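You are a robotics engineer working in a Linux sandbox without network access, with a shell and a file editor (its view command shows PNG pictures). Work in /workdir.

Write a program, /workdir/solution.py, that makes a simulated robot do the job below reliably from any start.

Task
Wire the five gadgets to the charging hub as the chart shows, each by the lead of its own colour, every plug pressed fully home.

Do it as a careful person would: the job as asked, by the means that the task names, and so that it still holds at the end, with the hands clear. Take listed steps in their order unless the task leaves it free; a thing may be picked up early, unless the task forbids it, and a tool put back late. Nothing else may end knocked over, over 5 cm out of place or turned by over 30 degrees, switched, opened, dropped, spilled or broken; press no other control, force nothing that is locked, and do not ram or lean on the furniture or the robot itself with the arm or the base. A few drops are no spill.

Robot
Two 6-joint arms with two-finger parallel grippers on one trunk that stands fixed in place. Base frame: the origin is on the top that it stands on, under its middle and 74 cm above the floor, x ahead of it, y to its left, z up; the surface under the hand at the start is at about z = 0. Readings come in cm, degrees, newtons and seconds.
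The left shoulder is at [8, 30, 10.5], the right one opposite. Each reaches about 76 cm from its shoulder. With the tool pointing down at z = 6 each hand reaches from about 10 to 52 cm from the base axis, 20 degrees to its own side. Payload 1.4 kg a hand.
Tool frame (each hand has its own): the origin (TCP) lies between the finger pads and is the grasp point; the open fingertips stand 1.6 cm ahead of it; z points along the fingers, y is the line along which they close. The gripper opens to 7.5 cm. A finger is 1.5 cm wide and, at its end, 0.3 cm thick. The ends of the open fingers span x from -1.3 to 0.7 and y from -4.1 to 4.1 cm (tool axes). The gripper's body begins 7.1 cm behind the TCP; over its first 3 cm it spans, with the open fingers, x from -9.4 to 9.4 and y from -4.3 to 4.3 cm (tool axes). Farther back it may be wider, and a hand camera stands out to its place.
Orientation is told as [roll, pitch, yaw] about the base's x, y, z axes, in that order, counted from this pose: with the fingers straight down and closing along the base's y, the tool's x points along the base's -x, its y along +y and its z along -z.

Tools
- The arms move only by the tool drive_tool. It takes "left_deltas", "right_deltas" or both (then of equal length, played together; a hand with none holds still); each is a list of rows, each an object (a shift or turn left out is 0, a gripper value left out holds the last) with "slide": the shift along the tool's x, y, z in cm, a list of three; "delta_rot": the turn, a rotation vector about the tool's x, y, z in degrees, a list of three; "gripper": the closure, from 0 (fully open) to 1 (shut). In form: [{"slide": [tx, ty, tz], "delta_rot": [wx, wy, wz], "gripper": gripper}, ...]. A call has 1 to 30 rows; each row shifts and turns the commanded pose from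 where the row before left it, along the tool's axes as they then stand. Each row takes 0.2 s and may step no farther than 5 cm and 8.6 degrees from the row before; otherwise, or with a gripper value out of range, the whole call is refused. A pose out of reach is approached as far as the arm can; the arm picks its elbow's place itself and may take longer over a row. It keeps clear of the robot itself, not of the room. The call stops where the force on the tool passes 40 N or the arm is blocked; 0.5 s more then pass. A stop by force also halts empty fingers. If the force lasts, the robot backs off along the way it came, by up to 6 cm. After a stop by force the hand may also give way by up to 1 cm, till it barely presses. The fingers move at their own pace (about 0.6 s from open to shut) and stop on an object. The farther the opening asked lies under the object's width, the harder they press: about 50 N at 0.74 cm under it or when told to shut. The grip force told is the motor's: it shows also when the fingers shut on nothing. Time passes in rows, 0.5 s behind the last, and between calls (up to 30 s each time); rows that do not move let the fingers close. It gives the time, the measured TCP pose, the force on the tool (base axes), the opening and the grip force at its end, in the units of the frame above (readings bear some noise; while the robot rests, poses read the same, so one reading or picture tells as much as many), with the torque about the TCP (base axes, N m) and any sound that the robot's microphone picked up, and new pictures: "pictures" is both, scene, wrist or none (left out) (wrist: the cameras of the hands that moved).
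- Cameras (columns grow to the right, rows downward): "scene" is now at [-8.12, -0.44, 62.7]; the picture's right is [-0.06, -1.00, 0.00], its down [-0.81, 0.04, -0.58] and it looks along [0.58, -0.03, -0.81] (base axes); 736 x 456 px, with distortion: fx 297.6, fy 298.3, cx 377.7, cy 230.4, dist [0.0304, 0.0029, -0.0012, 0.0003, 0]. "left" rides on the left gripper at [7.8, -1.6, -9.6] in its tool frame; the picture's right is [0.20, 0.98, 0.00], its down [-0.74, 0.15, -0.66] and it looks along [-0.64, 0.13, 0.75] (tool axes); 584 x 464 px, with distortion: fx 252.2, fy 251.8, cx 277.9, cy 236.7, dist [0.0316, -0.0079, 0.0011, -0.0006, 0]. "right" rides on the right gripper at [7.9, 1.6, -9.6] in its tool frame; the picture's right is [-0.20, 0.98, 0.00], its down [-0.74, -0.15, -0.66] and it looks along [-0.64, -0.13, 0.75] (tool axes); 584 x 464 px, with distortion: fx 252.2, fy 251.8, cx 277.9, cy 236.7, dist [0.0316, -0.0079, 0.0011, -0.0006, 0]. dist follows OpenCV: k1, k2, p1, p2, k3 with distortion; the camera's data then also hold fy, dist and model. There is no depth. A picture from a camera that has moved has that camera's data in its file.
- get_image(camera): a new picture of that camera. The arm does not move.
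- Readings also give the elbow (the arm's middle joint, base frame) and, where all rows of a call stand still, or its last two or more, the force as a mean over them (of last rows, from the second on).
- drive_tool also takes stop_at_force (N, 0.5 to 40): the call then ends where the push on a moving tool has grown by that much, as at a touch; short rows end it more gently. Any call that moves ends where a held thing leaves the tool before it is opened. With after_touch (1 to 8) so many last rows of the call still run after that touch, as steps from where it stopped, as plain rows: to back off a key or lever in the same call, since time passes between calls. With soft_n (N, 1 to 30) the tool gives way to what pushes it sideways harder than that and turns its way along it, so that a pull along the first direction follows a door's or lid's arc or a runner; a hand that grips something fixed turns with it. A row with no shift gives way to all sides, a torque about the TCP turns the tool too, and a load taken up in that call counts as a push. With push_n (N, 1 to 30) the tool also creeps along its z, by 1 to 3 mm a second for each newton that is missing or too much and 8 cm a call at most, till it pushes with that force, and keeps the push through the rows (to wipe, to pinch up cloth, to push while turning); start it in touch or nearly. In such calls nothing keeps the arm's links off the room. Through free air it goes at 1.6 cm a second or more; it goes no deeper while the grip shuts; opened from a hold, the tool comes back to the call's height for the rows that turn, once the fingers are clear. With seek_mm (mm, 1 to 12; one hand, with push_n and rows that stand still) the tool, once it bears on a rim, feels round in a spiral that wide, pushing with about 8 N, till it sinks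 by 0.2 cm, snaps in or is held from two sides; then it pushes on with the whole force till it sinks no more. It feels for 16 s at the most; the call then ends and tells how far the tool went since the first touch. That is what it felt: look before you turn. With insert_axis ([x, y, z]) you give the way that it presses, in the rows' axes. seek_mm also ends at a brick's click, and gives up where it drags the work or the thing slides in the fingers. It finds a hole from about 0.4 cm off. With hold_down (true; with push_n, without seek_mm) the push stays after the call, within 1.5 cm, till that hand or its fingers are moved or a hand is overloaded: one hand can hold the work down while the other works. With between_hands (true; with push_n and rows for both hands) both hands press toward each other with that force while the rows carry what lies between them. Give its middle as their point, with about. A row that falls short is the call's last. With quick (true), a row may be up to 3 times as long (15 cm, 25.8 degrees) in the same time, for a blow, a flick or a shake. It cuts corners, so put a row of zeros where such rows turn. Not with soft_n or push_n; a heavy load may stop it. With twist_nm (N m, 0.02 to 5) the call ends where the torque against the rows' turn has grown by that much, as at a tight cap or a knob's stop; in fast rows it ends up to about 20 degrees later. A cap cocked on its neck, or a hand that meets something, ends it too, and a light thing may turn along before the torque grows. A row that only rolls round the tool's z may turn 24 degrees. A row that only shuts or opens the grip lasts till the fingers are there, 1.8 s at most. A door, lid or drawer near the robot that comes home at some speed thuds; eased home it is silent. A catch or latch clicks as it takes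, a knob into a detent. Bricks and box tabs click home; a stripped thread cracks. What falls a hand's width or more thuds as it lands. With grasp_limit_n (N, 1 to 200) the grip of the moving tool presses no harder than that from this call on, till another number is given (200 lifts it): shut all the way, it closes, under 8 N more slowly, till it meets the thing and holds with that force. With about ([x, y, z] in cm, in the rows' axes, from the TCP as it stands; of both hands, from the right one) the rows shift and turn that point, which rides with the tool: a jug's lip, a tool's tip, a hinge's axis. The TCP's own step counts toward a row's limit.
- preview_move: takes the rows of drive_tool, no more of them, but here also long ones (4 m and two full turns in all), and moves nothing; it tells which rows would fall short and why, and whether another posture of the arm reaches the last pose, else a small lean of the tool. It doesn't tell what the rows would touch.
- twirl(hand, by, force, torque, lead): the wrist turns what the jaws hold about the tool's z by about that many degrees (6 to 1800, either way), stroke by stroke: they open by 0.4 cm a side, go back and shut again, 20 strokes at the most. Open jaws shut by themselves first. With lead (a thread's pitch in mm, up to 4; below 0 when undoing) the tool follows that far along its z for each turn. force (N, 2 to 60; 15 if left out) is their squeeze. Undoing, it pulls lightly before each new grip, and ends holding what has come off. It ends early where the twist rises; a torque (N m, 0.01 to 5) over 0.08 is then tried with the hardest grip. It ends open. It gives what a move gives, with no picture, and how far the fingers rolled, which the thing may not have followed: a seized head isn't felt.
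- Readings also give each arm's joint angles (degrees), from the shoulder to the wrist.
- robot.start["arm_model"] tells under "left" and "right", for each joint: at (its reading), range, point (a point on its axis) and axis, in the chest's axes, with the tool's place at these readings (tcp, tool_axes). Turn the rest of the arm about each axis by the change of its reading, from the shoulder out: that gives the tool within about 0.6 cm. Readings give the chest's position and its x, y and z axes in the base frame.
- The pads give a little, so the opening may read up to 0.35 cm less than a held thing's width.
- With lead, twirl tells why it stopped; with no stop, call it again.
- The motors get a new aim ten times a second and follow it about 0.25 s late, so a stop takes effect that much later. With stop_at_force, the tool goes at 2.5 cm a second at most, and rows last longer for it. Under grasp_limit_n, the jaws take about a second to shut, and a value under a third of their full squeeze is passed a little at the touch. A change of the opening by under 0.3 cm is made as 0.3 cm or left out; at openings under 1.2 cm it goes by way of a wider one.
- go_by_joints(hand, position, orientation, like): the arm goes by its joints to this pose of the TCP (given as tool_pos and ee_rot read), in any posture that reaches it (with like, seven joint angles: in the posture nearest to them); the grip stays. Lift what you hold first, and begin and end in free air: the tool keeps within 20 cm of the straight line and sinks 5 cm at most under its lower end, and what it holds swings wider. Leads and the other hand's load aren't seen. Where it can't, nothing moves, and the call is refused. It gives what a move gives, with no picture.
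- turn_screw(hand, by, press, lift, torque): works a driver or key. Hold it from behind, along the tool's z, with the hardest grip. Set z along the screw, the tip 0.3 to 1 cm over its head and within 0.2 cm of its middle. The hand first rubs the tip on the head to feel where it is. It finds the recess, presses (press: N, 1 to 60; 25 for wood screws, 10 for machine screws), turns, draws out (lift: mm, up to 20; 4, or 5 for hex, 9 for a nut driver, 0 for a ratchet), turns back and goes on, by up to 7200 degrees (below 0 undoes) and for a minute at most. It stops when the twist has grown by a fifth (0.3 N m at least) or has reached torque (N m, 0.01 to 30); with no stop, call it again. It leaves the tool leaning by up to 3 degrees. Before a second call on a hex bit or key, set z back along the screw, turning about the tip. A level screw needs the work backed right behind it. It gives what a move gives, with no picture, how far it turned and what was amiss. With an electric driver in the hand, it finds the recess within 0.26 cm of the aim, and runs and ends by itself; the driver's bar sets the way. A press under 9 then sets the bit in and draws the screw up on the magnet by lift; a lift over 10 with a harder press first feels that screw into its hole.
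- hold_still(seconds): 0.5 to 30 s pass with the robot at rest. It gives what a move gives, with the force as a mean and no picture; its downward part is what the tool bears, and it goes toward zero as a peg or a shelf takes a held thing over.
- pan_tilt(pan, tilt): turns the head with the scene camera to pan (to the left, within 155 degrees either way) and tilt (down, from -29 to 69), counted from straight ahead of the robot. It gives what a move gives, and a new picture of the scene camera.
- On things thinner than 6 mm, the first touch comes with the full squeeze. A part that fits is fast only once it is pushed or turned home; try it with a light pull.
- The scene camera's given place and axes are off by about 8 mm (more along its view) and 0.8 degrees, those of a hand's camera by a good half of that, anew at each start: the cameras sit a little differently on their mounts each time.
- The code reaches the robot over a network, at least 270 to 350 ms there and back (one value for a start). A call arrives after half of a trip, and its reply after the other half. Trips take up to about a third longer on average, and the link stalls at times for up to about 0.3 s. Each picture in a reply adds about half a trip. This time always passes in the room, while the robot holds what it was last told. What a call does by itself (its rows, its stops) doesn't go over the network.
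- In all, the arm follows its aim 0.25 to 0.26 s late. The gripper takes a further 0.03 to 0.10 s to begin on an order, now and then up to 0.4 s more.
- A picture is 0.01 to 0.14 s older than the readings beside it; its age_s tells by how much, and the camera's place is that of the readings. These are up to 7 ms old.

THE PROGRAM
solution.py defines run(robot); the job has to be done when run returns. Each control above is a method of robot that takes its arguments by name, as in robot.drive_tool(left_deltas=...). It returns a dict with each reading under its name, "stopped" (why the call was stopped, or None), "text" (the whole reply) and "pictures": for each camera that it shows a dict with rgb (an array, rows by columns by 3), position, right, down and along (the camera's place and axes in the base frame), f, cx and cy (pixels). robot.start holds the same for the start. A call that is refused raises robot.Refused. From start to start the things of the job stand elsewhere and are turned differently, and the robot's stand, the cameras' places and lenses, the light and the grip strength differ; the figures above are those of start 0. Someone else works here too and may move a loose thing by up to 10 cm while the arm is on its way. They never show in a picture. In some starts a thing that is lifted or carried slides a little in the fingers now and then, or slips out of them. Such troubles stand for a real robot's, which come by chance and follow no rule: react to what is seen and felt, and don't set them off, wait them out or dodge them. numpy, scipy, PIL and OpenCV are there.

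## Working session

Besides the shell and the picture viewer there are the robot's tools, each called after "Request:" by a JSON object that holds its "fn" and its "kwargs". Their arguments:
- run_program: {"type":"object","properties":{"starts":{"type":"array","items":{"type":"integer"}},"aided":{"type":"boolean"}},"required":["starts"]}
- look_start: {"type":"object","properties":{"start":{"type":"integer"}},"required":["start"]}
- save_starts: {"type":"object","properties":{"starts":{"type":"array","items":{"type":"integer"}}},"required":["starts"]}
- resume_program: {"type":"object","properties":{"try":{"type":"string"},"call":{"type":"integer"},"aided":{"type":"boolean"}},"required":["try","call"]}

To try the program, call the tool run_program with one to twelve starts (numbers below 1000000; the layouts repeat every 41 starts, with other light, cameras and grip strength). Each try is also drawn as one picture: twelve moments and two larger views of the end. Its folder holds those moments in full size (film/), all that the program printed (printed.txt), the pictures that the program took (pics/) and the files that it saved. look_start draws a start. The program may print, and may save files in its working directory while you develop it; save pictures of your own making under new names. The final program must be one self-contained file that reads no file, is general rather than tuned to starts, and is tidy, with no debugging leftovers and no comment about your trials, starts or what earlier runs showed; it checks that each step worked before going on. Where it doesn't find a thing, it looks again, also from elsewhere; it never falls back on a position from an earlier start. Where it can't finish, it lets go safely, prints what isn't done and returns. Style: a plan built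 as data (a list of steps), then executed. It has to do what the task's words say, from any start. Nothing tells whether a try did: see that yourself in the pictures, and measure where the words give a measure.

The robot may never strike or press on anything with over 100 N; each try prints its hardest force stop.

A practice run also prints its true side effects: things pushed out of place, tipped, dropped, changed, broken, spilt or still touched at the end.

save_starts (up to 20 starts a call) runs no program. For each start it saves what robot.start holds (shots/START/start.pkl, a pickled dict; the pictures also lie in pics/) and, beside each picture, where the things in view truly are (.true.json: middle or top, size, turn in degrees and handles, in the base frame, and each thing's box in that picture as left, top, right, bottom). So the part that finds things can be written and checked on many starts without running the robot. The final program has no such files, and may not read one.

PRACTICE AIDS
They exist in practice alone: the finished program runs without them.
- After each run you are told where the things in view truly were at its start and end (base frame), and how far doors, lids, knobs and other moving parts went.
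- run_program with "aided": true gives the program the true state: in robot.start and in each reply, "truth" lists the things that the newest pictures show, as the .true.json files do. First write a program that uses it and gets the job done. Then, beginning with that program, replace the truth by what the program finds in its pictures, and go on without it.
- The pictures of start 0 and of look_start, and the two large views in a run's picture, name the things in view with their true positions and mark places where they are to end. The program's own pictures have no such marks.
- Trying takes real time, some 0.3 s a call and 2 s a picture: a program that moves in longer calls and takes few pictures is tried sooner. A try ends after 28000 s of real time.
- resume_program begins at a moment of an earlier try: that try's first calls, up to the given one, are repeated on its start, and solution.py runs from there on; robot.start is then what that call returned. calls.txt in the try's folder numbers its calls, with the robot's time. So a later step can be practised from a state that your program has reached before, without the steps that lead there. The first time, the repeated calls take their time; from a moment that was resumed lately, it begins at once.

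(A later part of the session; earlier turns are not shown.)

```bash
cd /workdir && cat parts/p0_head.py parts/p1_kin.py parts/p2_view.py
```

```text
"""Wires five gadgets to a charging hub as the wall chart shows.

The head camera finds the chart, the hub, the gadgets and the plugs.  Both arms are calibrated
against what their own cameras see.  The gadgets are stood against the rail behind them, which
takes the push, and every plug is then picked up, lined up with its socket by the hand's camera
and pressed until it snaps home.  Lengths are in cm, angles in degrees, forces in newtons.
"""
import contextlib
import functools
import itertools
import re
from dataclasses import dataclass, replace

import cv2
import numpy as np
from PIL import Image, ImageDraw, ImageFont
from scipy.optimize import least_squares, minimize
from scipy.spatial.transform import Rotation


class Trouble(Exception):
    """A step did not work; it may be tried again after a new look."""


# ---------------------------------------------------------------- kinematics

SIDE = {"left": 1.0, "right": -1.0}
SHOULDER, UPPER_ARM, FOREARM, CRANK, WRIST = 2.0, 26.4, 24.5, 6.0, 7.4
TCP_FROM_WRIST = np.array([4.4, 0.0, 16.6])
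JOINT_LOW = np.array([-145, -84, 6, -85, -85, -115.0])
JOINT_HIGH = np.array([145, 114, 170, 85, 85, 115.0])
STIFFNESS = np.radians([8000, 8000, 8000, 1000, 1000, 1000.0])  # N cm per degree
DOWN = np.diag([-1.0, 1.0, -1.0])
UP = np.array([0.0, 0.0, 1.0])


def rx(angle):
    c, s = np.cos(np.radians(angle)), np.sin(np.radians(angle))
    return np.array([[1, 0, 0], [0, c, -s], [0, s, c]])


def ry(angle):
    c, s = np.cos(np.radians(angle)), np.sin(np.radians(angle))
    return np.array([[c, 0, s], [0, 1, 0], [-s, 0, c]])


def rz(angle):
    c, s = np.cos(np.radians(angle)), np.sin(np.radians(angle))
    return np.array([[c, -s, 0], [s, c, 0], [0, 0, 1]])


def turn(vector):
    return cv2.Rodrigues(np.radians(np.asarray(vector, float)))[0]


def turn_vector(matrix):
    return Rotation.from_matrix(matrix).as_rotvec(degrees=True)


def wrap(angle):
    return (angle + 180) % 360 - 180


def along(heading):
    return rz(heading)[:, 0]


def bearing(vector):
    return np.degrees(np.arctan2(vector[1], vector[0]))


def distance(a, b):
    """Distance on the table."""
    return np.hypot(a[0] - b[0], a[1] - b[1])


def aim(heading, tilt):
    """Tool axes with the fingers raised by tilt from straight down toward the heading."""
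    return rz(heading) @ ry(-tilt) @ DOWN


def tilt_of(axes):
    return np.degrees(np.arctan2(-axes[2, 0], -axes[2, 2]))


def arm_base(hand):
    return np.array([6.0, 30.0 * SIDE[hand], 10.5])


def arm_links(hand, q):
    """The arm's corner points from the shoulder to the wrist, and the tool's axes."""
    axes = rz(q[0])
    shoulder = arm_base(hand) + axes[:, 0] * SHOULDER
    axes = axes @ ry(q[1])
    elbow = shoulder + axes[:, 2] * UPPER_ARM
    axes = axes @ ry(q[2])
    crank = elbow - axes[:, 0] * CRANK
    forearm_end = crank + axes[:, 2] * FOREARM
    axes = axes @ ry(q[3])
    wrist = forearm_end + axes[:, 2] * WRIST
    return np.array([shoulder, elbow, crank, forearm_end, wrist]), axes @ rx(q[4]) @ rz(q[5])


def forward(hand, q):
    points, axes = arm_links(hand, q)
    return points[-1] + axes @ TCP_FROM_WRIST, axes


def inverse(hand, position, axes):
    """Joint angles for a tool pose with the wrist ahead of the arm's base, or None."""
    wrist = position - axes @ TCP_FROM_WRIST - arm_base(hand)
    swing = bearing(wrist)
    m = rz(-swing) @ axes
    pitch = (np.degrees(np.arctan2(m[0, 2], m[2, 2])) + 60) % 360 - 60
    out = np.hypot(wrist[0], wrist[1]) - SHOULDER - WRIST * np.sin(np.radians(pitch))
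    up = wrist[2] - WRIST * np.cos(np.radians(pitch))
    lower = np.hypot(FOREARM, CRANK)
    cosine = (out ** 2 + up ** 2 - UPPER_ARM ** 2 - lower ** 2) / (2 * UPPER_ARM * lower)
    if abs(cosine) > 0.97:
        return None
    bend = np.arccos(cosine)
    shoulder = np.degrees(np.arctan2(out, up) - np.arctan2(lower * np.sin(bend), UPPER_ARM + lower * cosine))
    elbow = np.degrees(bend + np.arctan2(CRANK, FOREARM))
    return np.array([swing, shoulder, elbow, pitch - shoulder - elbow,
                     np.degrees(np.arcsin(np.clip(-m[1, 2], -1, 1))), np.degrees(np.arctan2(m[1, 0], m[1, 1]))])


def read_joints(reply, hand):
    j, s = reply[hand + "_joint angles"], SIDE[hand]
    return np.array([-s * j[0], j[1], j[3], j[4], -s * (j[5] - 90), -s * j[6]])


def read_pose(reply, hand):
    axes = Rotation.from_euler("xyz", reply[hand + "_ee_rot"], degrees=True).as_matrix() @ DOWN
    return np.array(reply[hand + "_tool_pos"], float), axes


class ArmModel:
    """Maps an arm's joint readings to where its tool and its camera truly are."""

    # joint zeros, camera turn, camera shift, base shift, base tilt
    SPREAD = np.array([2.0] * 3 + [3.0] * 3 + [0.4] * 3 + [0.3] * 3 + [0.8] * 3 + [0.7] * 2)

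    def __init__(self, hand, start):
        self.hand = hand
        self.errors = np.zeros(len(self.SPREAD))
        position, axes = read_pose(start, hand)
        view = View(start["pictures"][hand])
        self.mount = axes.T @ (view.position - position), axes.T @ view.axes

    def base(self):
        tilt = turn([*self.errors[15:17], 0])
        return arm_base(self.hand) + self.errors[12:15] - tilt @ arm_base(self.hand), tilt

    def tool(self, q):
        shift, tilt = self.base()
        position, axes = forward(self.hand, q + self.errors[:6])
        return shift + tilt @ position, tilt @ axes

    def links(self, q):
        shift, tilt = self.base()
        points, axes = arm_links(self.hand, q + self.errors[:6])
        return shift + points @ tilt.T, tilt @ axes

    def camera_in_tool(self):
        return self.mount[0] + self.errors[9:12], turn(self.errors[6:9]) @ self.mount[1]

    def camera(self, q):
        position, axes = self.tool(q)
        offset, camera_axes = self.camera_in_tool()
        return position + axes @ offset, axes @ camera_axes

    def joints(self, position, axes):
        """The readings at which the tool truly has this pose, or None if it is out of reach."""
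        shift, tilt = self.base()
        q = inverse(self.hand, tilt.T @ (position - shift), tilt.T @ axes)
        if q is None:
            return None
        q = q - self.errors[:6]
        return q if (q > JOINT_LOW).all() and (q < JOINT_HIGH).all() else None

    def lead_for_force(self, q, force, point):
        """How far each joint must be told beyond q to push with this force at this point of the tool."""
        poses = [self.tool(q + nudge) for nudge in np.vstack([np.zeros(6), 0.01 * np.eye(6)])]
        places = np.array([position + axes @ point for position, axes in poses])
        return (places[1:] - places[0]) @ force / np.radians(0.01) / STIFFNESS


class HeadModel:
    """Corrects the given place of the head camera for how it sits on its mount."""

    SPREAD = np.array([0.7] * 3 + [0.6, 0.6, 1.0])

    def __init__(self):
        self.errors = np.zeros(len(self.SPREAD))

    def camera(self, picture):
        view = View(picture)
        return view.position + view.axes @ self.errors[3:], view.axes @ turn(self.errors[:3])


# ---------------------------------------------------------------- cameras and calibration

class View:
    """A picture with the place it was taken from."""

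    def __init__(self, picture, pose=None):
        self.picture = picture
        self.rgb = np.ascontiguousarray(picture["rgb"])
        self.lens = np.array([[picture["f"], 0, picture["cx"]],
                              [0, picture.get("fy", picture["f"]), picture["cy"]], [0, 0, 1.0]])
        self.dist = np.array(picture.get("dist", [0] * 5), float)
        if pose is None:
            u, _, v = np.linalg.svd(np.array([picture["right"], picture["down"], picture["along"]], float).T)
            pose = np.array(picture["position"], float), u @ v
        self.position, self.axes = pose

    def project(self, points):
        local = (points - self.position) @ self.axes
        depth = np.maximum(local[..., 2], 1e-3)
        x, y = np.clip(local[..., 0] / depth, -3, 3), np.clip(local[..., 1] / depth, -3, 3)
        k1, k2, p1, p2, k3 = self.dist
        r = np.minimum(x * x + y * y, 3.0)
        gain = 1 + r * (k1 + r * (k2 + r * k3))
        u = x * gain + 2 * p1 * x * y + p2 * (r + 2 * x * x)
        v = y * gain + 2 * p2 * x * y + p1 * (r + 2 * y * y)
        pixels = np.stack([self.lens[0, 0] * u + self.lens[0, 2], self.lens[1, 1] * v + self.lens[1, 2]], -1)
        return np.where(local[..., 2:] > 1.0, pixels, -1000.0)

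    def local_rays(self, pixels):
        flat = cv2.undistortPoints(np.array(pixels, float).reshape(-1, 1, 2), self.lens, self.dist)[:, 0]
        rays = np.c_[flat, np.ones(len(flat))]
        return rays / np.linalg.norm(rays, axis=1, keepdims=True)

    def on_level(self, pixels, height):
        """Where the rays through these pixels cross a level plane."""
        rays = self.local_rays(pixels) @ self.axes.T
        return self.position + rays * ((height - self.position[2]) / np.minimum(rays[:, 2:], -1e-3))

    def sample(self, points, image=None, outside=0):
        """The picture (or a map laid over it) at a grid of points."""
        pixels = self.project(points).astype(np.float32)
        return cv2.remap(self.rgb if image is None else image, pixels, None, cv2.INTER_LINEAR,
                         borderMode=cv2.BORDER_CONSTANT, borderValue=(outside,) * 4)

    def shows(self, points, border=0):
        pixels = self.project(points)
        return ((pixels >= border) & (pixels < np.array(self.rgb.shape[1::-1]) - border)).all(-1)


def plane_grid(origin, across, down, across_steps, down_steps):
    return origin + across_steps[None, :, None] * across + down_steps[:, None, None] * down


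def matched_rays(views):
    """Features seen in two views: the two view numbers and the two rays in camera axes."""
    sift = cv2.SIFT_create(nfeatures=1500, contrastThreshold=0.012, enable_precise_upscale=True)
    features = []
    for view in views:
        grey = cv2.normalize(cv2.cvtColor(view.rgb, cv2.COLOR_RGB2GRAY), None, 0, 255, cv2.NORM_MINMAX)
        points, marks = sift.detectAndCompute(grey, None)
        marks = np.sqrt(marks / marks.sum(1, keepdims=True))
        features.append((view.local_rays([p.pt for p in points]), marks))
    found = []
    for a, b in itertools.combinations(range(len(views)), 2):
        likeness = features[a][1] @ features[b][1].T
        rows = np.arange(len(likeness))
        best = likeness.argmax(1)
        first = likeness[rows, best]
        mutual = likeness.argmax(0)[best] == rows
        likeness[rows, best] = 0
        keep = mutual & (1 - first < 0.6 * (1 - likeness.max(1)))
        ray_a, ray_b = features[a][0][keep], features[b][0][best[keep]]
        miss = epipolar_miss(ray_a @ views[a].axes.T, ray_b @ views[b].axes.T, views[b].position - views[a].position)
        keep = (abs(miss) < 9) & (np.linalg.norm(ray_a - ray_b, axis=1) > 0.02)  # the hand's own fingers stand still
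        if keep.sum() < 12:
            continue
        ray_a, ray_b = ray_a[keep], ray_b[keep]
        _, agree = cv2.findEssentialMat(ray_a[:, :2] / ray_a[:, 2:], ray_b[:, :2] / ray_b[:, 2:], np.eye(3),
                                        cv2.RANSAC, 0.99, 0.005)
        if agree is not None and agree.sum() >= 10:
            keep = agree[:, 0] > 0
            found.append(np.c_[np.full((keep.sum(), 2), (a, b)), ray_a[keep], ray_b[keep]])
    if not found:
        raise Trouble("the cameras have nothing in common to calibrate by")
    found = np.vstack(found)
    return found[:, 0].astype(int), found[:, 1].astype(int), found[:, 2:5], found[:, 5:]


def epipolar_miss(ray_a, ray_b, baseline):
    """The angle by which two rays miss each other."""
    baseline = baseline / np.maximum(np.linalg.norm(baseline, axis=-1, keepdims=True), 1e-6)
    normal_a, normal_b = np.cross(baseline, ray_a), np.cross(baseline, ray_b)
    return np.degrees((normal_a * ray_b).sum(1) / np.sqrt((normal_a ** 2 + normal_b ** 2).sum(1) + 1e-6))


def crossing_points(place_a, ray_a, place_b, ray_b):
    cosine = (ray_a * ray_b).sum(1)
    baseline = place_b - place_a
    reach = ((baseline * ray_a).sum(1) - cosine * (baseline * ray_b).sum(1)) / (1 - cosine ** 2 + 1e-9)
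    return place_a + ray_a * reach[:, None]


def find_table(points):
    """Picks out the points of the lowest well-filled plane near z = 0."""
    near = (abs(points[:, 2]) < 4) & (points[:, 0] > 5) & (points[:, 0] < 70)
    best, best_score = near, -np.inf
    for slope in itertools.product(np.arange(-0.04, 0.041, 0.005), repeat=2):
        height = points[near, 2] - points[near, :2] @ slope
        counts, edges = np.histogram(height, np.arange(-8, 8, 0.1))
        score = np.convolve(counts, [1, 2, 3, 3, 2, 1, 0, -1, -2, -2, -2], "full")[2:2 + len(counts)]
        if score.max() > best_score:
            best_score = score.max()
            best = near & (abs(points[:, 2] - points[:, :2] @ slope - edges[score.argmax()]) < 0.5)
    return best


def calibrate(shots):
    """Fits the errors of the models so that all pictures agree and the table lies at z = 0.

    Each shot is (model, what the model needs to place the camera, picture).
    """
    models = list(dict.fromkeys(model for model, _, _ in shots))
    starts = np.cumsum([0] + [len(model.SPREAD) for model in models])
    play = [[0.02] * 6 if isinstance(model, HeadModel) else [0.2] * 3 + [0.07] * 3 for model, _, _ in shots]
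    spread = np.concatenate([model.SPREAD for model in models] + play)
    a, b, local_a, local_b = matched_rays([View(picture, model.camera(at)) for model, at, picture in shots])

    def model_poses(values):
        for model, start in zip(models, starts):
            model.errors = values[start:start + len(model.SPREAD)].copy()
        poses = [model.camera(at) for model, at, _ in shots]
        return np.array([pose[0] for pose in poses]), np.array([pose[1] for pose in poses])

    def pose_slopes(values):
        places, axes = model_poses(values)
        slopes = np.c_[np.zeros((6 * len(shots), starts[-1])), np.eye(6 * len(shots))]
        for k in range(starts[-1]):
            new_places, new_axes = model_poses(values + 1e-3 * np.eye(len(values))[k])
            slopes[:, k] = np.c_[turn_vector(new_axes @ axes.transpose(0, 2, 1)), new_places - places].ravel() / 1e-3
        return slopes

    def sight_lines(values):
        places, axes = model_poses(values)
        loose = values[starts[-1]:].reshape(-1, 6)
        places, axes = places + loose[:, 3:], Rotation.from_rotvec(loose[:, :3], degrees=True).as_matrix() @ axes
        return [places[a], np.einsum("nij,nj->ni", axes[a], local_a), places[b], np.einsum("nij,nj->ni", axes[b], local_b)]

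    def misses(lines):
        return np.stack([epipolar_miss(lines[1], lines[3], lines[2] - lines[0]), crossing_points(*lines)[:, 2]])

    values = np.zeros(len(spread))
    on_table = np.zeros(len(a), bool)
    columns = np.c_[6 * a[:, None] + np.arange(6), 6 * b[:, None] + np.arange(6)]
    for step, width in enumerate([3, 2, 1, 0.6, 0.3, 0.2, 0.15, 0.15, 0.15, 0.12, 0.12, 0.12, 0.12]):
        lines = sight_lines(values)
        miss = misses(lines)
        points = crossing_points(*lines)
        blur = np.radians(0.12) * np.linalg.norm(points - lines[0], axis=1) / np.linalg.norm(
            np.cross(lines[1], lines[3]), axis=1) + 0.05
        if step == 7:
            sharp = (abs(miss[0]) < 0.3) & (blur < 0.4)
            on_table[sharp] = find_table(points[sharp])
        slopes = []
        for end, k in itertools.product((0, 2), range(6)):
            moved = list(lines)
            if k < 3:
                moved[end + 1] = lines[end + 1] @ turn(1e-3 * np.eye(3)[k]).T
            else:
                moved[end] = lines[end] + 1e-3 * np.eye(3)[k - 3]
            slopes.append((misses(moved) - miss) / 1e-3)
        slopes = np.stack(slopes, -1)
        weight = np.stack([0.3 / (width ** 2 + miss[0] ** 2),
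                           0.3 * on_table / (blur ** 2 + (miss[1] ** 2 if step > 7 else 0))])
        normal, pull = np.zeros((6 * len(shots),) * 2), np.zeros(6 * len(shots))
        np.add.at(normal, (columns[:, :, None], columns[:, None, :]), np.einsum("kn,kni,knj->nij", weight, slopes, slopes))
        np.add.at(pull, columns, np.einsum("kn,kni->ni", weight * miss, slopes))
        chain = pose_slopes(values)
        values = values - np.linalg.solve(chain.T @ normal @ chain + np.diag(spread ** -2.0),
                                          chain.T @ pull + values / spread ** 2)
    good = abs(misses(sight_lines(values))[0]) < 0.25
    calibrate.debug = values[starts[-1]:].reshape(-1, 6), np.bincount(np.r_[a[good], b[good]], minlength=len(shots)), points, on_table, good  #DEV
    return np.bincount(np.r_[a[good], b[good]], minlength=len(shots))
```

```bash
cd /workdir && cat parts/p3_things.py
```

```text
# ---------------------------------------------------------------- the things and how they look

def block(x0, x1, width, z0, z1):
    return np.array(list(itertools.product((x0, x1), (-width / 2, width / 2), (z0, z1))), float)


def drum(radius, z0, z1):
    return np.array([radius * along(a) + z * UP for a in range(0, 360, 30) for z in (z0, z1)])


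@dataclass(frozen=True)
class Face:
    """A printed side of a thing.  Its marks are (text, y, height on the side, width, height, ink)."""
    origin: tuple
    up: tuple
    width: float
    marks: tuple  # ink is above 0 if lighter than the ground, below 0 if darker


@dataclass(frozen=True)
class Body:
    """A thing with sockets.  Its x runs from the face, through its middle, to its back."""
    name: str
    depth: float
    width: float
    height: float
    solids: tuple  # the parts that have its colour
    socket: str
    lettering: tuple
    socket_ys: tuple = (0.0,)
    lead: float = 40.0  # about how far apart its lead lets the two plugs lie

    @property
    def face(self):
        sockets = tuple((text, y, SOCKET_HEIGHT, *look) for y in self.socket_ys for text, *look in SOCKET_MARKS[self.socket])
        return Face((-self.depth / 2, 0, 0), (0, 0, 1), self.width, self.lettering + sockets)


@dataclass(frozen=True)
class PlugShape:
    """A plug.  Its x runs toward the metal tip and is 0 at the front of the handle."""
    width: float
    height: float
    length: float
    tip: float
    tip_width: float


SOCKET_HEIGHT = 2.8
RAIL_HEIGHT = 4.0
PORT_OFFSETS = {1: 7.2, 2: 3.6, 3: 0.0, 4: -3.6, 5: -7.2}
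SOCKET_MARKS = {"wide": (("box", 1.5, 0.75, 0.5), ("box", 1.32, 0.57, 0.0)),
                "flat": (("box", 1.1, 0.5, 0.4), ("box", 0.88, 0.32, -0.7)),
                "round": (("dot", 0.8, 0.8, 0.4), ("dot", 0.58, 0.58, -0.7))}
PLUGS = {"wide": PlugShape(1.8, 1.0, 2.7, 0.9, 1.2),
         "flat": PlugShape(1.4, 0.9, 2.7, 0.7, 0.8),
         "round": PlugShape(1.2, 1.1, 2.7, 1.0, 0.55)}
HUB = Body("hub", 7.8, 19.6, 5.8, (block(-3.9, 3.9, 19.6, 0, 5.8),), "wide",
           tuple((str(n), y, 4.8, 0.6 if n == 1 else 0.95, 1.65, 1) for n, y in PORT_OFFSETS.items()),
           tuple(PORT_OFFSETS.values()))
HUB_TOP = Face((0, 0, HUB.height), (1, 0, 0), HUB.width,
               (("USB CHARGING HUB  60 W", 0, 2.4, 13.7, 0.8, 0.8),
                *((str(n), y, -1.7, 1.0 if n == 1 else 1.5, 2.8, 1) for n, y in PORT_OFFSETS.items())))
GADGETS = {
    "red": Body("pocket radio", 6.0, 11.0, 8.5, (block(-3, 3, 11, 0, 7.5),), "round",
                (("RADIO", 0, 4.68, 4.83, 1.12, 1), ("5V IN", 0, 1.17, 2.4, 0.75, 1), ("box", 0, 6.47, 9.28, 1.0, 0.8),
                 *(("box", y, 1.2 + 0.5 * k, 2.4, 0.18, -0.6) for y in (-3.5, 3.5) for k in range(7)))),
    "blue": Body("battery pack", 8.5, 7.2, 13.8, (block(-4.25, 4.25, 7.2, 0, 11.2),), "flat",
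                 (("BATTERY", 0, 4.68, 5.55, 0.92, 1), ("5V IN", 0, 1.17, 2.4, 0.75, 1), ("40000 mAh", 0, 8.17, 4.2, 0.62, 0.7)),
                 lead=27.0),
    "white": Body("wifi router", 6.5, 8.0, 14.5, (block(-3.25, 3.25, 8, 0, 9.7),), "flat",
                  (("ROUTER", 0, 4.67, 6.08, 1.08, -1), ("5V IN", 0, 1.17, 2.4, 0.75, -0.7), ("WIFI", 0, 6.67, 2.62, 0.92, -0.7),
                   *(("dot", y, 8.02, 0.43, 0.43, -0.8) for y in (1.53, 0.42, -0.71, -1.83))), lead=27.0),
    "yellow": Body("emergency lantern", 8.2, 8.2, 15.0, (block(-4.1, 4.1, 8.2, 0, 5.8), drum(3.9, 13.2, 14.4)), "round",
                   (("LANTERN", 0, 4.66, 6.25, 0.92, -1), ("5V IN", 0, 1.17, 2.4, 0.75, -0.7))),
    "green": Body("mosquito trap", 8.8, 8.8, 13.5, (block(-4.4, 4.4, 8.8, 0, 5.8), drum(3.9, 11.7, 12.9)), "flat",
                  (("TRAP", 0, 4.67, 4.35, 1.15, 1), ("5V IN", 0, 1.17, 2.4, 0.75, 1)))}

WOOD = np.array([0.8, 0.56])  # the table's green and blue as shares of its red
# Colours as multiples of the table's own colour, which cancels the light and the camera's cast.
TINTS = {"red": (0.8, 0.33, 0.44), "blue": (0.28, 0.55, 1.35), "green": (0.45, 1.05, 0.97),
         "yellow": (1.3, 1.3, 0.55), "white": (1.2, 1.42, 1.92)}
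# The share of its colour that a thin cord keeps in a head view.
CORD_LEVELS = {"red": 0.25, "blue": 0.35, "green": 0.25, "yellow": 0.45, "white": 0.6}


def placed(points, pose):
    return points @ rz(pose[2]).T + [pose[0], pose[1], 0]


def ramp(value, low, high):
    return np.clip((value - low) / (high - low), 0, 1)


def shares_against(relative):
    light = relative.mean(2)
    chroma = (relative - light[..., None]) / (light[..., None] + 0.03)
    shares = {}
    for colour, tint in TINTS.items():
        direction = np.array(tint, np.float32) / np.float32(np.mean(tint)) - 1
        size = np.linalg.norm(direction)
        toward = chroma @ (direction / size)
        aside = np.sqrt(np.maximum((chroma ** 2).sum(2) - toward ** 2, 0))
        shares[colour] = ramp(toward - 1.7 * np.maximum(aside - 0.04, 0), 0, size) * ramp(light, 0.12, 0.25)
    strong = np.max([shares[colour] for colour in TINTS if colour != "white"], 0)
    shares["grey"] = shares["white"] * (1 - ramp(shares["blue"], 0.5, 0.75))
    shares["white"] = shares["grey"] * ramp(relative[..., 0], 0.45, 0.75)
    shares["bright white"] = shares["grey"] * ramp(relative[..., 0], 0.85, 1.05)
    brown = np.maximum(chroma[..., 0] - chroma[..., 2], 0)
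    shares["dark"] = (1 - ramp(light + brown, 0.5, 0.65)) * (1 - ramp(strong, 0.4, 0.7))
    return {name: share.astype(np.float32) for name, share in shares.items()}


def colour_shares(view, centre, radius):
    """For each colour, how much of it every pixel holds.  The table round the centre is the reference."""
    steps = np.linspace(-radius, radius, 70)
    grid = plane_grid(np.array([centre[0], centre[1], 0]), along(0), along(90), steps, steps)
    table = view.sample(grid)[view.shows(grid, 2)].astype(np.float32)
    table = table[(abs(table[:, 1:] - table[:, :1] * WOOD) < table[:, :1] * [0.12, 0.17]).all(1) & (table[:, 0] > 55)]
    if len(table) < 20:
        raise Trouble("the table is not in the picture")
    relative = view.rgb / np.median(table, axis=0)
    smooth = cv2.blur(relative, (3, 3))
    bare = (np.ptp(smooth, axis=2) < 0.16 * smooth.mean(2)) & (smooth.mean(2) > 0.45)
    bare = cv2.erode(bare.astype(np.float32), np.ones((5, 5)))
    nearby = (cv2.GaussianBlur(relative * bare[..., None], (0, 0), 14) + 0.05) / (
        cv2.GaussianBlur(bare, (0, 0), 14)[..., None] + 0.05)
    shares = shares_against(relative / nearby)
    blurred = shares_against(cv2.GaussianBlur(relative / nearby, (0, 0), 0.8))
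    return shares | {colour + " cord": np.minimum(blurred[colour] / level, 1) for colour, level in CORD_LEVELS.items()}


def evidence(shares, colour):
    """+1 where a pixel has the colour, -1 where it shows bare table, 0 where something else may hide it."""
    other = np.max([shares[name] for name in (*TINTS, "dark") if name != colour], 0)
    own = ramp(shares[colour], 0.3, 0.7) if colour in ("white", "blue") else ramp(shares[colour], 0.2, 0.55)
    return own - (1 - own) * (1 - ramp(other, 0.35, 0.7))


def covered(view, solids, grow=0):
    """The pixels that these convex solids cover."""
    mask = np.zeros(view.rgb.shape[:2], np.uint8)
    for solid in solids:
        pixels = view.project(solid)
        pixels = pixels[pixels[:, 0] > -999]
        if len(pixels) > 2:
            cv2.fillConvexPoly(mask, cv2.convexHull(np.round(pixels).astype(np.int32)), 1)
    return cv2.dilate(mask, np.ones((2 * grow + 1,) * 2, np.uint8)) > 0


class Outline:
    """Sums a map over the outline of a convex solid, smoothly in the solid's place."""

    STEPS = (np.arange(24) + 0.5) / 24

    def __init__(self, view, values):
        self.view = view
        self.rows = np.cumsum(values, 1, dtype=np.float32) - values / 2

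    def total(self, solid):
        corners = cv2.convexHull(self.view.project(solid).astype(np.float32))[:, 0]
        edges = np.roll(corners, -1, 0) - corners
        points = (corners[:, None] + edges[:, None] * self.STEPS[:, None]).astype(np.float32)
        sums = cv2.remap(self.rows, points, None, cv2.INTER_LINEAR, borderMode=cv2.BORDER_REPLICATE)
        return float(sums.mean(1) @ edges[:, 1])


def best_fit(score, start, steps, rounds=120):
    start = np.array(start, float)
    result = minimize(lambda x: -score(x), start, method="Nelder-Mead",
                      options={"initial_simplex": np.vstack([start, start + np.diag(steps)]), "maxfev": rounds})
    return result.x, -result.fun


def fit_outlines(parts, pose, steps):
    """The pose on the table at which the parts, each (Outline, solid), cover most of their colours."""
    return best_fit(lambda p: sum(outline.total(placed(solid, p)) for outline, solid in parts), pose, steps)


def area(view, solid):
    return cv2.contourArea(cv2.convexHull(view.project(solid).astype(np.float32)))


def find_body(view, values, body, x_range, y_range):
    """The pose of the hub or a gadget in a head view, or None."""
    xs, ys = np.arange(*x_range), np.arange(*y_range)
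    inner = np.vstack([solid.mean(0) + (solid - solid.mean(0)) * k for solid in body.solids for k in (0.4, 0.8)])
    score = np.mean([view.sample(plane_grid(point, along(0), along(90), xs, ys), values) for point in inner], 0)
    row, column = np.unravel_index(score.argmax(), score.shape)
    outline = Outline(view, values)
    parts = [(outline, solid) for solid in body.solids]
    if body is HUB:
        place, total = best_fit(lambda p: outline.total(placed(body.solids[0], (*p, 0))), (xs[column], ys[row]), (1, 1))
        pose = np.r_[place, 0.0]
    else:
        pose, total = max((fit_outlines(parts, (xs[column], ys[row], h), (1, 1, 8)) for h in (-25, 0, 25)),
                          key=lambda fit: fit[1])
        if abs(body.depth - body.width) < 0.5:
            pose[2] = (pose[2] + 45) % 90 - 45
    return pose if total > 0.25 * sum(area(view, placed(solid, pose)) for solid in body.solids) else None


def plug_solids(shape):
    """Handle and metal tip of a plug that lies on the table."""
    middle = shape.height / 2
    return (block(-shape.length, 0, shape.width - 0.1, 0.08, shape.height - 0.03),
            block(0.15, shape.tip, shape.tip_width, middle - 0.2, middle + 0.2))


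def plug_kernel(cell):
    """Answers to a plug's handle in a map from above: filled, and bare on either side."""
    steps = np.arange(-round(3 / cell), round(3 / cell) + 1) * cell
    x, y = np.meshgrid(abs(steps), abs(steps))
    handle = (x < 1.3) & (y < 0.6)
    beside = (x < 2.2) & (y > 1.3) & (y < 1.9)
    return handle / handle.sum() - 0.8 * beside / beside.sum()


@dataclass
class Sighting:
    """A plug as one picture shows it."""
    pose: np.ndarray
    quality: float  # about 1 for a clear plug with a lead behind it
    breadth: float  # the width of its handle

    @property
    def middle(self):
        return self.pose[:2] - 1.35 * along(self.pose[2])[:2]


def lead_behind(view, cord, middle, heading):
    """How plainly a lead runs back from a handle with this middle and heading."""
    steps = np.arange(0.6, 2.9, 0.25)
    lines = np.array([[middle - 1.9 * along(heading) - step * along(heading + bend) + rise * step * UP for step in steps]
                      for bend in range(-30, 31, 6) for rise in (-0.1, 0.2)])
    return np.sort(view.sample(lines, cord), 1)[:, :6].mean(1).max()


def find_plugs(view, shares, colour, shape, hidden, x_range, y_range, cell, count):
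    """The likeliest plugs of one colour that lie on the table, best first."""
    own, cord = (np.where(hidden, np.float32(0), shares[name]) for name in (colour, colour + " cord"))
    xs, ys = np.arange(*x_range, cell), np.arange(*y_range, cell)
    above = view.sample(plane_grid(0.6 * UP, along(0), along(90), xs, ys),
                        np.minimum(own, shares["bright white"]) if colour == "white" else own)
    kernel = plug_kernel(cell).astype(np.float32)
    centre = (len(kernel) - 1) / 2
    headings = np.arange(0, 180, 15)
    scores = np.array([cv2.filter2D(above, -1, cv2.warpAffine(
        kernel, cv2.getRotationMatrix2D((centre, centre), -float(h), 1), kernel.shape)) for h in headings])
    best = scores.max(0)
    metal = Outline(view, shares["grey"] - 0.4 - (own if colour != "white" else 0))
    handle, tip = plug_solids(shape)
    found = []
    for _ in range(count):
        row, column = np.unravel_index(best.argmax(), best.shape)
        strength = best[row, column]
        if strength < 0.2:
            break
        cv2.circle(best, (int(column), int(row)), int(1.5 / cell), 0, -1)
        middle = np.array([xs[column], ys[row], 0.5])
        heading = headings[scores[:, row, column].argmax()]
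        heading = max((heading, heading + 180), key=lambda h: lead_behind(view, cord, middle, h))
        level = max(np.percentile(view.sample(plane_grid(
            middle, along(heading), along(heading + 90), np.linspace(-1, 1, 9), np.linspace(-0.4, 0.4, 5)), own), 50), 0.3)
        filled = np.minimum(own / level, 1)
        coloured = Outline(view, np.where(hidden, -0.3, 2 * filled - 1))
        pose, total = fit_outlines([(coloured, handle), (metal, tip)],
                                   (*(middle + 1.35 * along(heading))[:2], heading), (0.3, 0.3, 8))
        middle = placed(np.array([-1.35, 0, 0.5]), pose)
        section = view.sample(plane_grid(middle, along(pose[2]), along(pose[2] + 90),
                                         np.linspace(-0.8, 0.8, 9), np.arange(-1.6, 1.65, 0.1)), own / level)
        quality = (min(total / area(view, placed(handle, pose)) / 0.6, 1) * min(strength / 0.4, 1)
                   * (0.5 + 0.5 * min(lead_behind(view, cord, middle, pose[2]) / 0.5, 1)))
        sighting = Sighting(np.array([*pose[:2], wrap(pose[2])]), quality, 0.1 * np.median(section.sum(0)) * level ** 0.5)
        if all(distance(sighting.middle, other.middle) > 1.1 for other in found):
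            found.append(sighting)
    return sorted(found, key=lambda sighting: -sighting.quality)


def find_wall(view, shares, hub):
    """The y at which the table ends on the left, or at which the view does."""
    ys = np.arange(hub[1] + 25, hub[1] + 70, 0.5)
    grid = plane_grid(np.zeros(3), along(90), along(0), ys, np.arange(15.0, 70))
    bare = (view.sample(grid, np.max([shares[name] for name in (*TINTS, "grey", "dark")], 0), outside=1) < 0.3).mean(0)
    return ys[bare > 0.2].max() if (bare > 0.2).any() else ys[0]


def read_chart(view, shares, hub):
    """The port of each colour: the chart has one row a port, each with a bar in the lead's colour."""
    grid = plane_grid(np.array([hub[0] + HUB.depth, hub[1], 0]), along(90), ry(30) @ UP,
                      np.arange(45, -45, -0.25), np.arange(55, 3, -0.25))
    bars = {}
    for colour in ("red", "blue", "green", "yellow"):
        filled = cv2.blur(view.sample(grid, np.maximum(evidence(shares, colour), 0)), (90, 15))[:-28]
        if filled.max() < 0.15:
            return None
        bars[colour] = np.unravel_index(filled.argmax(), filled.shape)
    order = sorted(bars, key=bars.get)
    rows, columns = np.array([bars[colour] for colour in order]).T
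    gaps = np.diff(rows)
    if np.ptp(columns) > 25 or gaps.min() < 12:
        return None
    if gaps.max() > 1.5 * gaps.min():
        order.insert(gaps.argmax() + 1, "white")
    else:  # the white row is the first or the last: it is where one more number tag stands
        grey = cv2.GaussianBlur(view.sample(grid).mean(2).astype(np.float32), (0, 0), 2)
        middle = int(np.median(columns))

        def tag_strip(row):
            return cv2.getRectSubPix(grey, (60, 21), (middle - 105.0, float(row)))

        usual = np.mean([tag_strip(row) for row in rows], 0)
        above, below = (cv2.matchTemplate(tag_strip(row), usual, cv2.TM_CCOEFF_NORMED).item()
                        for row in (rows[0] - gaps.mean(), rows[-1] + gaps.mean()))
        order.insert(0 if above > below else 4, "white")
    return {colour: port for port, colour in enumerate(order, 1)}


def body_hull(body, pose):
    return placed(block(-body.depth / 2, body.depth / 2, body.width, 0, body.height), pose)


def rail_x(hub):
    return hub[0] + HUB.depth / 2


def find_gadget(view, shares, colour, hub):
    values = evidence(shares, colour)
    rail = block(rail_x(hub), rail_x(hub) + 1, 100, 0, RAIL_HEIGHT) + [0, hub[1], 0]
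    values[covered(view, [rail]) & (values < 0)] = 0
    rows, columns = np.mgrid[:values.shape[0], :values.shape[1]]
    floor = view.on_level(np.c_[columns.ravel(), rows.ravel()], 0).reshape(*values.shape, 3)
    if colour == "white":  # the chart's stand and the walls are white as well
        values[(floor[..., 0] > rail_x(hub) + 4) | (abs(floor[..., 1] - hub[1]) > 46)] = 0
    return find_body(view, values, GADGETS[colour], (hub[0] - 24, hub[0] + (5 if colour == "white" else 22)),
                     (hub[1] - 56, hub[1] + 48))
```

```bash
cd /workdir && cat parts/p4_faces.py parts/p5_motion.py
```

```text
# ---------------------------------------------------------------- measuring finely

CELL = 0.07  # the size of a pixel in the map of a face


def stencil(text):
    if text == "box":
        return np.ones((40, 40), np.float32)
    image = Image.new("L", (1400, 120))
    if text == "dot":
        ImageDraw.Draw(image).ellipse((10, 10, 90, 90), 255)
    else:
        ImageDraw.Draw(image).text((10, 10), text, 255, ImageFont.load_default(80), stroke_width=2)
    return np.asarray(image.crop(image.getbbox()), np.float32) / 255


def face_steps(face, more_across=0.0, more_down=0.0):
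    """The y of each column and the height of each row in the map of a face."""
    top = max(z + height / 2 for _, _, z, _, height, _ in face.marks) + 0.15
    bottom = min(z - height / 2 for _, _, z, _, height, _ in face.marks) - 0.25
    columns, rows = round((face.width / 2 - 0.45) / CELL) + round(more_across / CELL), round(more_down / CELL)
    return -CELL * np.arange(-columns, columns + 1), top - CELL * np.arange(-rows, round((top - bottom) / CELL) + rows)


@functools.cache
def face_ink(face):
    ys, zs = face_steps(face)
    fine = np.zeros((5 * len(zs), 5 * len(ys)), np.float32)
    for text, y, z, width, height, ink in face.marks:
        left, top, columns, rows = np.round(np.array(
            [ys[0] + CELL / 2 - y - width / 2, zs[0] + CELL / 2 - z - height / 2, width, height]) * 5 / CELL).astype(int)
        patch = fine[top:top + rows, left:left + columns]
        patch += (ink - patch) * cv2.resize(stencil(text), (columns, rows), interpolation=cv2.INTER_AREA)
    return cv2.resize(fine, (len(ys), len(zs)), interpolation=cv2.INTER_AREA)


def face_match(view, hidden, face, pose, across, down):
    """How well the face fits the picture for each shift from this pose: rows downward, columns to the right."""
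    origin = placed(np.array(face.origin), pose)
    grid = plane_grid(origin, along(pose[2] + 90), rz(pose[2]) @ face.up, *face_steps(face, across, down))
    grey = view.sample(grid, cv2.cvtColor(view.rgb, cv2.COLOR_RGB2GRAY))
    seen = view.sample(grid, (~hidden).astype(np.float32))
    if seen.max() > 0.5:
        grey[seen < 0.5] = np.median(grey[seen > 0.5])
    ground = cv2.medianBlur(grey, 51 if face is HUB_TOP else 31).astype(np.float32)
    marks = np.clip((grey - ground) / (ground + 40), -0.45, 0.6) * seen
    pixel = np.linalg.norm(origin - view.position) / view.lens[0, 0]
    ink = cv2.GaussianBlur(face_ink(face), (0, 0), 0.8 * pixel / CELL)
    ink -= ink.mean()
    energy = cv2.matchTemplate(marks * marks, np.ones_like(ink), cv2.TM_CCORR) + 1e-3 * ink.size
    ink_seen = 0.85 * np.maximum(cv2.matchTemplate(seen, ink * ink, cv2.TM_CCORR), 0) + 0.15 * (ink * ink).sum()
    return cv2.matchTemplate(marks, ink, cv2.TM_CCORR) / np.sqrt(energy * ink_seen)


def peak(values):
    """How far from the middle of a row of cells it peaks."""
    k = np.clip(values.argmax(), 1, len(values) - 2)
    a, b, c = values[k - 1:k + 2]
    return CELL * (k + np.clip(0.5 * (a - c) / min(a - 2 * b + c, -1e-9), -1, 1) - (len(values) - 1) / 2)


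def face_shift(looks, face, pose, across, down):
    """How far within its plane a face lies from its supposed place in some (view, hidden) looks, and how well it fits."""
    matches = np.array([face_match(*look, face, pose, across, down) for look in looks])
    total = (np.maximum(matches, 0) ** 2).sum(0)
    row, column = np.unravel_index(total.argmax(), total.shape)
    shift = -peak(total[row]) * along(90) - peak(total[:, column]) * np.array(face.up)
    return rz(pose[2]) @ shift, matches[:, row, column].max()


def locate(view, hidden, body, pose):
    """The pose near this one at which a gadget's face best fits a picture from above, and how well it fits."""
    def fits(values):
        trial = np.array([*(pose + values[0] * along(pose[2]))[:2], pose[2] + values[1]])
        trial[:2] += body.depth / 2 * (along(trial[2]) - along(pose[2]))[:2]
        return trial, face_match(view, hidden, body.face, trial, 2.0, 0)[0]

    def score(values):
        return fits(values)[1].max()

    start = max(itertools.product(np.arange(-1.75, 1.8, 0.35), (0, -7, 7, -14, 14)), key=score)
    found, match = fits(best_fit(score, start, (0.2, 3), 40)[0])
    found[:2] -= peak(match) * along(found[2] + 90)[:2]
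    return found, match.max()


def find_face(view, hidden, body, pose):
    """How far the face of the hub or a gadget lies from its supposed place in a picture from close by, and the fit."""
    def at_depth(depth):
        back = depth * along(pose[2])
        shift, fit = face_shift([(view, hidden)], body.face, pose + back, 1.4, 0.9)
        return back + shift, fit

    depths = np.arange(-1.2, 1.3, 0.3)
    fits = np.array([at_depth(depth)[1] for depth in depths])
    return at_depth(peak(fits - 0.02 * depths ** 2) * 0.3 / CELL)


def find_held(view, shares, colour, shape, pose):
    """Corrects the place of a plug in the hand by the lower half of its handle's rear; also gives the fit.

    The top is no guide: seen at so flat an angle it mirrors the room.
    """
    place, axes = pose

    def solid(shift, margin=0.0):
        half, bottom = shape.width / 2 - 0.03 + margin, 0.03 - shape.height / 2 - margin
        return place + (np.r_[0, shift] + block(-shape.length, 0.7 - shape.length, 2 * half, bottom, 0.1)) @ axes.T

    own = shares[colour]
    level = max(np.percentile(own[covered(view, [solid(np.zeros(2), 0.2)])], 80), 0.25)
    outline = Outline(view, 2 * ramp(own, 0.25 * level, 0.75 * level).astype(np.float32) - 1)

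    def score(shift):
        inner, outer = solid(shift), solid(shift, 0.25)
        return (2 * outline.total(inner) - outline.total(outer)) / area(view, outer) - 0.02 * ((shift / [0.3, 0.5]) ** 2).sum()

    shift, fit = max((best_fit(score, (0, z), (0.1, 0.1), 60) for z in (0, -0.4, 0.4)), key=lambda fit: fit[1])
    note("held", shift, round(fit, 2), round(level, 2))  #DEV
    return place + axes[:, 1:] @ shift, fit

# ---------------------------------------------------------------- moving the arms

PARKED = np.array([0, -55, 60, -5, 0, 0.0])  # folded back, out of the head camera's way
READY = np.array([0, -20, 85, 70, 0, 0.0])
# Between the two the wrist passes over the arm's base, where it cannot stay: one long row leaps that place.
FOLDING = np.vstack([np.linspace(READY, [0, -37.7, 72, 28.7, 0, 0], 12), np.linspace([0, -43.9, 72, 34.9, 0, 0], PARKED, 11)])
OPENING = 7.5
FRICTION = np.array([0.42, 0.6, 0.7, 0.62, 0.55, 0.52])  # the lead that a joint needs to move at all
LINK_RADII = (4.0, 4.8, 3.6, 4.0)
# The hand as balls (x, y, z, radius) in the tool's axes; a finger's y counts outward from its pad.
FINGER = np.array([(0.7, 0.1, 1.6, 0), (-1.3, 0.1, 1.6, 0), (-2.2, 0.4, -0.5, 0), (-3.6, 0.6, -2.6, 0), (-6, 0.8, -4.8, 0),
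                   (0.7, 0, -1.5, 0), (0.7, 1.6, -1.7, 0), (0.7, 3.2, -5, 0), (-3, 3, -6, 0)])
PALM = np.array([(x, y, z, 0) for x in (-9.4, -6, -2.7, 0.6) for y in (-4.3, -1.5, 1.5, 4.3) for z in (-7.1, -10)]
                + [(-4.4, 0, -12, 3.3), (-4.4, 0, -15.5, 3.3), (3.5, 0, -12, 1.2)])
BALL = np.array([v / np.linalg.norm(v) for v in itertools.product((-1, 0, 1), repeat=3) if any(v)])
TRUNK = (0, 0, 0, 4.5, 4.5, 70)
ARM_BASES = [(x, 30 * side, 0, *size) for side in (1, -1) for x, *size in ((7, 6, 6, 15.5), (6, 5.3, 11.5, 6))]


@dataclass(frozen=True)
class Room:
    """What a moving arm has to keep clear of."""
    boxes: tuple  # (x, y, heading, half depth, half width, height), standing on the table
    wall: float
    floor: float = 0.0
    load: tuple = ()  # balls in the tool's axes for what the hand holds

    def gaps(self, balls, boxes):
        boxes = np.array(boxes, float)
        offset = balls[:, None, :2] - boxes[:, :2]
        cosine, sine = np.cos(np.radians(boxes[:, 2])), np.sin(np.radians(boxes[:, 2]))
        beyond = np.stack([abs(offset[..., 0] * cosine + offset[..., 1] * sine) - boxes[:, 3],
                           abs(offset[..., 1] * cosine - offset[..., 0] * sine) - boxes[:, 4],
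                           balls[:, None, 2] - boxes[:, 5]])
        return np.linalg.norm(np.maximum(beyond, 0), axis=0) + np.minimum(beyond.max(0), 0) - balls[:, 3:]

    def clearance(self, arm, q, opening):
        corners, axes = arm.model.links(q)
        hand = np.vstack([(FINGER + [0, opening / 2, 0, 0]) * [1, side, 1, 1] for side in (1, -1)]
                         + [PALM, [*arm.model.mount[0], 1.8], *self.load])
        hand[:, :3] = corners[-1] + (hand[:, :3] + TCP_FROM_WRIST) @ axes.T
        links = np.vstack([np.c_[np.linspace(a, b, count), np.full(count, radius)]
                           for a, b, radius, count in zip(corners, corners[1:], LINK_RADII, (6, 2, 7, 3))])
        balls = np.vstack([hand, links[3:]])
        own_arm = np.linalg.norm(hand[:, None, :3] - links[:5, :3], axis=2) - hand[:, 3:] - links[:5, 3]
        body = min(self.gaps(balls, [TRUNK]).min(), self.gaps(hand, ARM_BASES).min(), own_arm.min()) - arm.shyness
        return min(self.gaps(balls, self.boxes).min(), body,
                   (self.wall - balls[:, 1] - balls[:, 3]).min(), (balls[:, 2] - balls[:, 3]).min() - self.floor)


def joint_line(start, goal, step=3.0):
    count = int(abs(goal - start).max() / step) + 1
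    return [start + (goal - start) * k / count for k in range(1, count + 1)]


class Arm:
    """One arm.  Its soft joints trail the command, so it is told a learned lead beyond each goal."""

    def __init__(self, station, hand):
        self.station, self.hand = station, hand
        self.model = ArmModel(hand, station.reply)
        self.told = self.q
        self.lead = {1: FRICTION.copy(), -1: -FRICTION}
        self.parked = False
        self.shyness = 0.0  # a further gap to the robot's body, which grows whenever the robot balks at a move
        self.rest_height = 0.0  # the height of the TCP at which what it holds stands on the table

    @property
    def q(self):
        return read_joints(self.station.reply, self.hand)

    @property
    def pose(self):
        return self.model.tool(self.q)

    @property
    def opening(self):
        return self.station.reply[self.hand + "_width"]

    @property
    def force(self):
        return np.array(self.station.reply[self.hand + "_wrist_force"])

    @property
    def middle_lead(self):
        return (self.lead[1] + self.lead[-1]) / 2

    def solids(self, q, opening):
        """Convex solids that cover the arm in a picture."""
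        corners, axes = self.model.links(q)
        tcp = corners[-1] + axes @ TCP_FROM_WRIST
        hand = [(FINGER[:, :3] + [0, opening / 2, 0]) * [1, side, 1] for side in (1, -1)] + [block(-9.4, 0.9, 9.4, -10, -5.6)]
        return [tcp + part @ axes.T for part in hand] + [
            np.vstack([a + radius * BALL, b + radius * BALL])
            for a, b, radius in zip([corners[0] * [1, 1, 0], *corners], [*corners, tcp - 13 * axes[:, 2]], (6, *LINK_RADII, 4))]

    def row(self, start, goal):
        """The row that leads from one joint command to another, and its size in cm."""
        (position, axes), (new_position, new_axes) = forward(self.hand, start), forward(self.hand, goal)
        slide, twist = axes.T @ (new_position - position), turn_vector(axes.T @ new_axes)
        return {"slide": slide.tolist(), "delta_rot": twist.tolist()}, max(np.linalg.norm(slide), np.linalg.norm(twist) / 1.72)

    def rows_through(self, commands, step):
        """Rows of at most this step (or, for 0, one a command) through these joint commands, and the command after each."""
        fine = [self.told]
        for command in commands:
            single = not step and self.row(fine[-1], command)[1] < 4.95
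            fine += [command] if single else joint_line(fine[-1], command, 0.3 * min(step, 3) or 2.5)
        rows, last = [], fine[0]
        for q, ahead in zip(fine[1:], [*fine[2:], None]):
            if ahead is None or self.row(last, ahead)[1] > step:
                rows.append((self.row(last, q)[0], q))
                last = q
        return rows

    def drive(self, commands, step=4.5, opening=None, still=0, look=False):
        """Plays joint commands."""
        rows = self.rows_through(commands, step)
        rows += [({}, rows[-1][1] if rows else self.told)] * max(still + look, not rows)
        if opening is not None:
            rows[0] = {**rows[0][0], "gripper": float(np.clip(1 - opening / OPENING, 0, 1))}, rows[0][1]
        while rows:
            batch, rows = rows[:30], rows[30:]
            reply = self.station.call("drive_tool", **{self.hand + "_deltas": [row for row, _ in batch]},
                                      pictures="wrist" if look and not rows else "none")
            self.told = batch[-1][1]
            note(self.hand[0], len(batch), np.round(self.pose[0], 2), np.round(self.told - self.q, 1), self.force, self.opening)  #DEV
            if reply["stopped"] or "as far as the arm can" in reply["text"]:
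                for arm in self.station.arms:
                    arm.told = arm.q
                self.shyness += 0.8 * ("meet the robot's body" in reply["text"] and self.shyness < 2)
                raise Trouble(f"the {self.hand} arm stopped: {reply['stopped'] or 'it fell short'}")

    def grip(self, opening):
        self.drive([], opening=opening)
        self.rest_height = self.pose[0][2]

    def look(self):
        """What the hand's camera shows now, and the pixels that the hand itself hides."""
        pictures = self.station.reply.get("pictures") or {}
        if self.hand not in pictures:
            pictures = self.station.robot.get_image(camera=self.hand)["pictures"]
        view = View(pictures[self.hand], self.model.camera(self.q))
        return view, covered(view, self.solids(self.q, self.opening)[:3], 3)

    def follow(self, path, push=None, **options):
        """Goes along a path of joint readings, with the lead that each joint's way of moving needs.

        The push is a force that the tool is to exert meanwhile, and the point of the tool where it acts.
        """
        commands, last, way = [], self.q, np.zeros(6)
        for q in path:
            way = np.where(abs(q - last) > 0.06, np.sign(q - last), way)
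            last = np.where(abs(q - last) > 0.06, q, last)
            commands.append(q + self.lead[1] * (1 + way) / 2 + self.lead[-1] * (1 - way) / 2
                            + (self.model.lead_for_force(q, *push) if push else 0))
        self.drive(commands, **options)
        if not push:
            surprise = np.clip(path[-1] - self.q, -0.6, 0.6)
            for sign in (1, -1):
                self.lead[sign] = np.clip(self.lead[sign] + surprise * np.where(way == sign, 0.7, 0.3), -2.5, 2.5)

    def exerted(self, direction, point):
        """The force along a direction that the joints' lag behind their command stands for."""
        unit = self.model.lead_for_force(self.q, direction, point)
        return (self.told - self.q - self.middle_lead) @ unit / (unit @ unit)

    def straight(self, goal, start=None, step=1.0):
        """The joint path of a straight move to a pose, or None if it leaves the arm's reach."""
        start = start or self.pose
        twist = turn_vector(start[1].T @ goal[1])
        count = int(max(np.linalg.norm(goal[0] - start[0]), np.linalg.norm(twist) / 3) / step) + 1
        path = [self.model.joints(start[0] + (goal[0] - start[0]) * k / count, start[1] @ turn(twist * k / count))
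                for k in range(1, count + 1)]
        return None if any(q is None for q in path) else path

    def move(self, position, axes=None, **options):
        path = self.straight((position, self.pose[1] if axes is None else axes))
        if path is None:
            raise Trouble(f"the {self.hand} arm cannot reach that far")
        self.follow(path, **options)

    def settle(self, position, axes, within=0.08, **options):
        """Moves to a pose and corrects what the friction leaves."""
        for _ in range(3):
            self.move(position, axes, **options)
            if np.linalg.norm(self.pose[0] - position) < within:
                break

    def is_clear(self, path, room, margin, opening=None):
        opening = self.opening if opening is None else opening
        return path is not None and all(room.clearance(self, q, opening) > margin for q in path[::-1])

    def route(self, start, goal, room, opening):
        """A joint path that keeps clear of the room: direct, by way of raised poses, or by a detour."""
        margin = min(1.5, *(room.clearance(self, q, opening) - 0.2 for q in (start, goal)))

        def raised(q):
            position, axes = self.model.tool(q)
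            lifts = [self.model.joints(position + rise * UP, axes) for rise in (14, 8, 4)]
            return [[]] + [[lift] for lift in lifts if lift is not None][:1] + [[np.r_[q[0], READY[1:]]]]

        chance = np.random.default_rng(0)
        detours = ([chance.uniform([-70, -35, 60, 30, -30, -60], [70, 20, 120, 80, 30, 60])] for _ in range(60))
        for stops in itertools.chain((a + b for a in raised(start) for b in raised(goal)), detours):
            stops = [start, *stops, goal]
            path = [q for a, b in zip(stops, stops[1:]) for q in joint_line(a, b)]
            if self.is_clear(path, room, margin, opening):
                return path
        raise Trouble(f"the {self.hand} arm has no free way")

    def level_route(self, start, goal, room, opening, rises):
        """A path of straight moves that keeps what the hand holds level and low, or None."""
        ends = [self.model.joints(*pose) for pose in (start, goal)]
        if any(q is None for q in ends):
            return None
        margin = min(0.6, *(room.clearance(self, q, opening) - 0.15 for q in ends))
        asides = [np.array([x, y, 0.0]) for x, y in ((0, 0), (-4, 0), (-9, 0), (-15, 0), (7, 0), (0, 7), (0, -7))]
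        ways = [[start, (start[0] + a + rise * UP, start[1]), (goal[0] + b + rise * UP, goal[1]), goal]
                for rise in rises for a in asides for b in asides[:4]]
        for stops in sorted(ways, key=lambda way: sum(np.linalg.norm(b[0] - a[0]) for a, b in zip(way, way[1:]))):
            legs = [self.straight(b, a) for a, b in zip(stops, stops[1:])]
            if all(self.is_clear(leg, room, margin, opening) for leg in legs):
                return sum(legs, [])
        return None

    def reaches(self, poses, room, margin, opening):
        joints = [self.model.joints(*pose) for pose in poses]
        return all(q is not None for q in joints) and self.is_clear(joints, room, margin, opening)

    def travel(self, goal, room, opening=None, **options):
        """Goes to these joint readings through free air."""
        self.station.other(self).park(room)
        if self.parked:
            self.parked = False
            try:
                self.drive(FOLDING[-2::-1], step=0)
            except Trouble:
                self.get_ready()
        self.follow(self.route(self.q, goal, room, max(self.opening, opening or 0)), opening=opening, **options)

    def get_ready(self):
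        """Goes from nearby to READY in a way that leaves the command exactly known."""
        position, axes = forward(self.hand, READY)
        orientation = Rotation.from_matrix(axes @ DOWN).as_euler("xyz", degrees=True)
        self.station.call("go_by_joints", hand=self.hand, position=position.tolist(), orientation=orientation.tolist())
        self.told = READY

    def fold(self):
        for _ in range(3):
            self.get_ready()
            with contextlib.suppress(Trouble):
                self.drive(FOLDING[1:], step=0)
                self.parked = True
                return
        raise Trouble(f"the {self.hand} arm does not fold")

    def park(self, room):
        if not self.parked:
            self.drive(self.route(self.q, READY, room, self.opening))
            self.fold()
```

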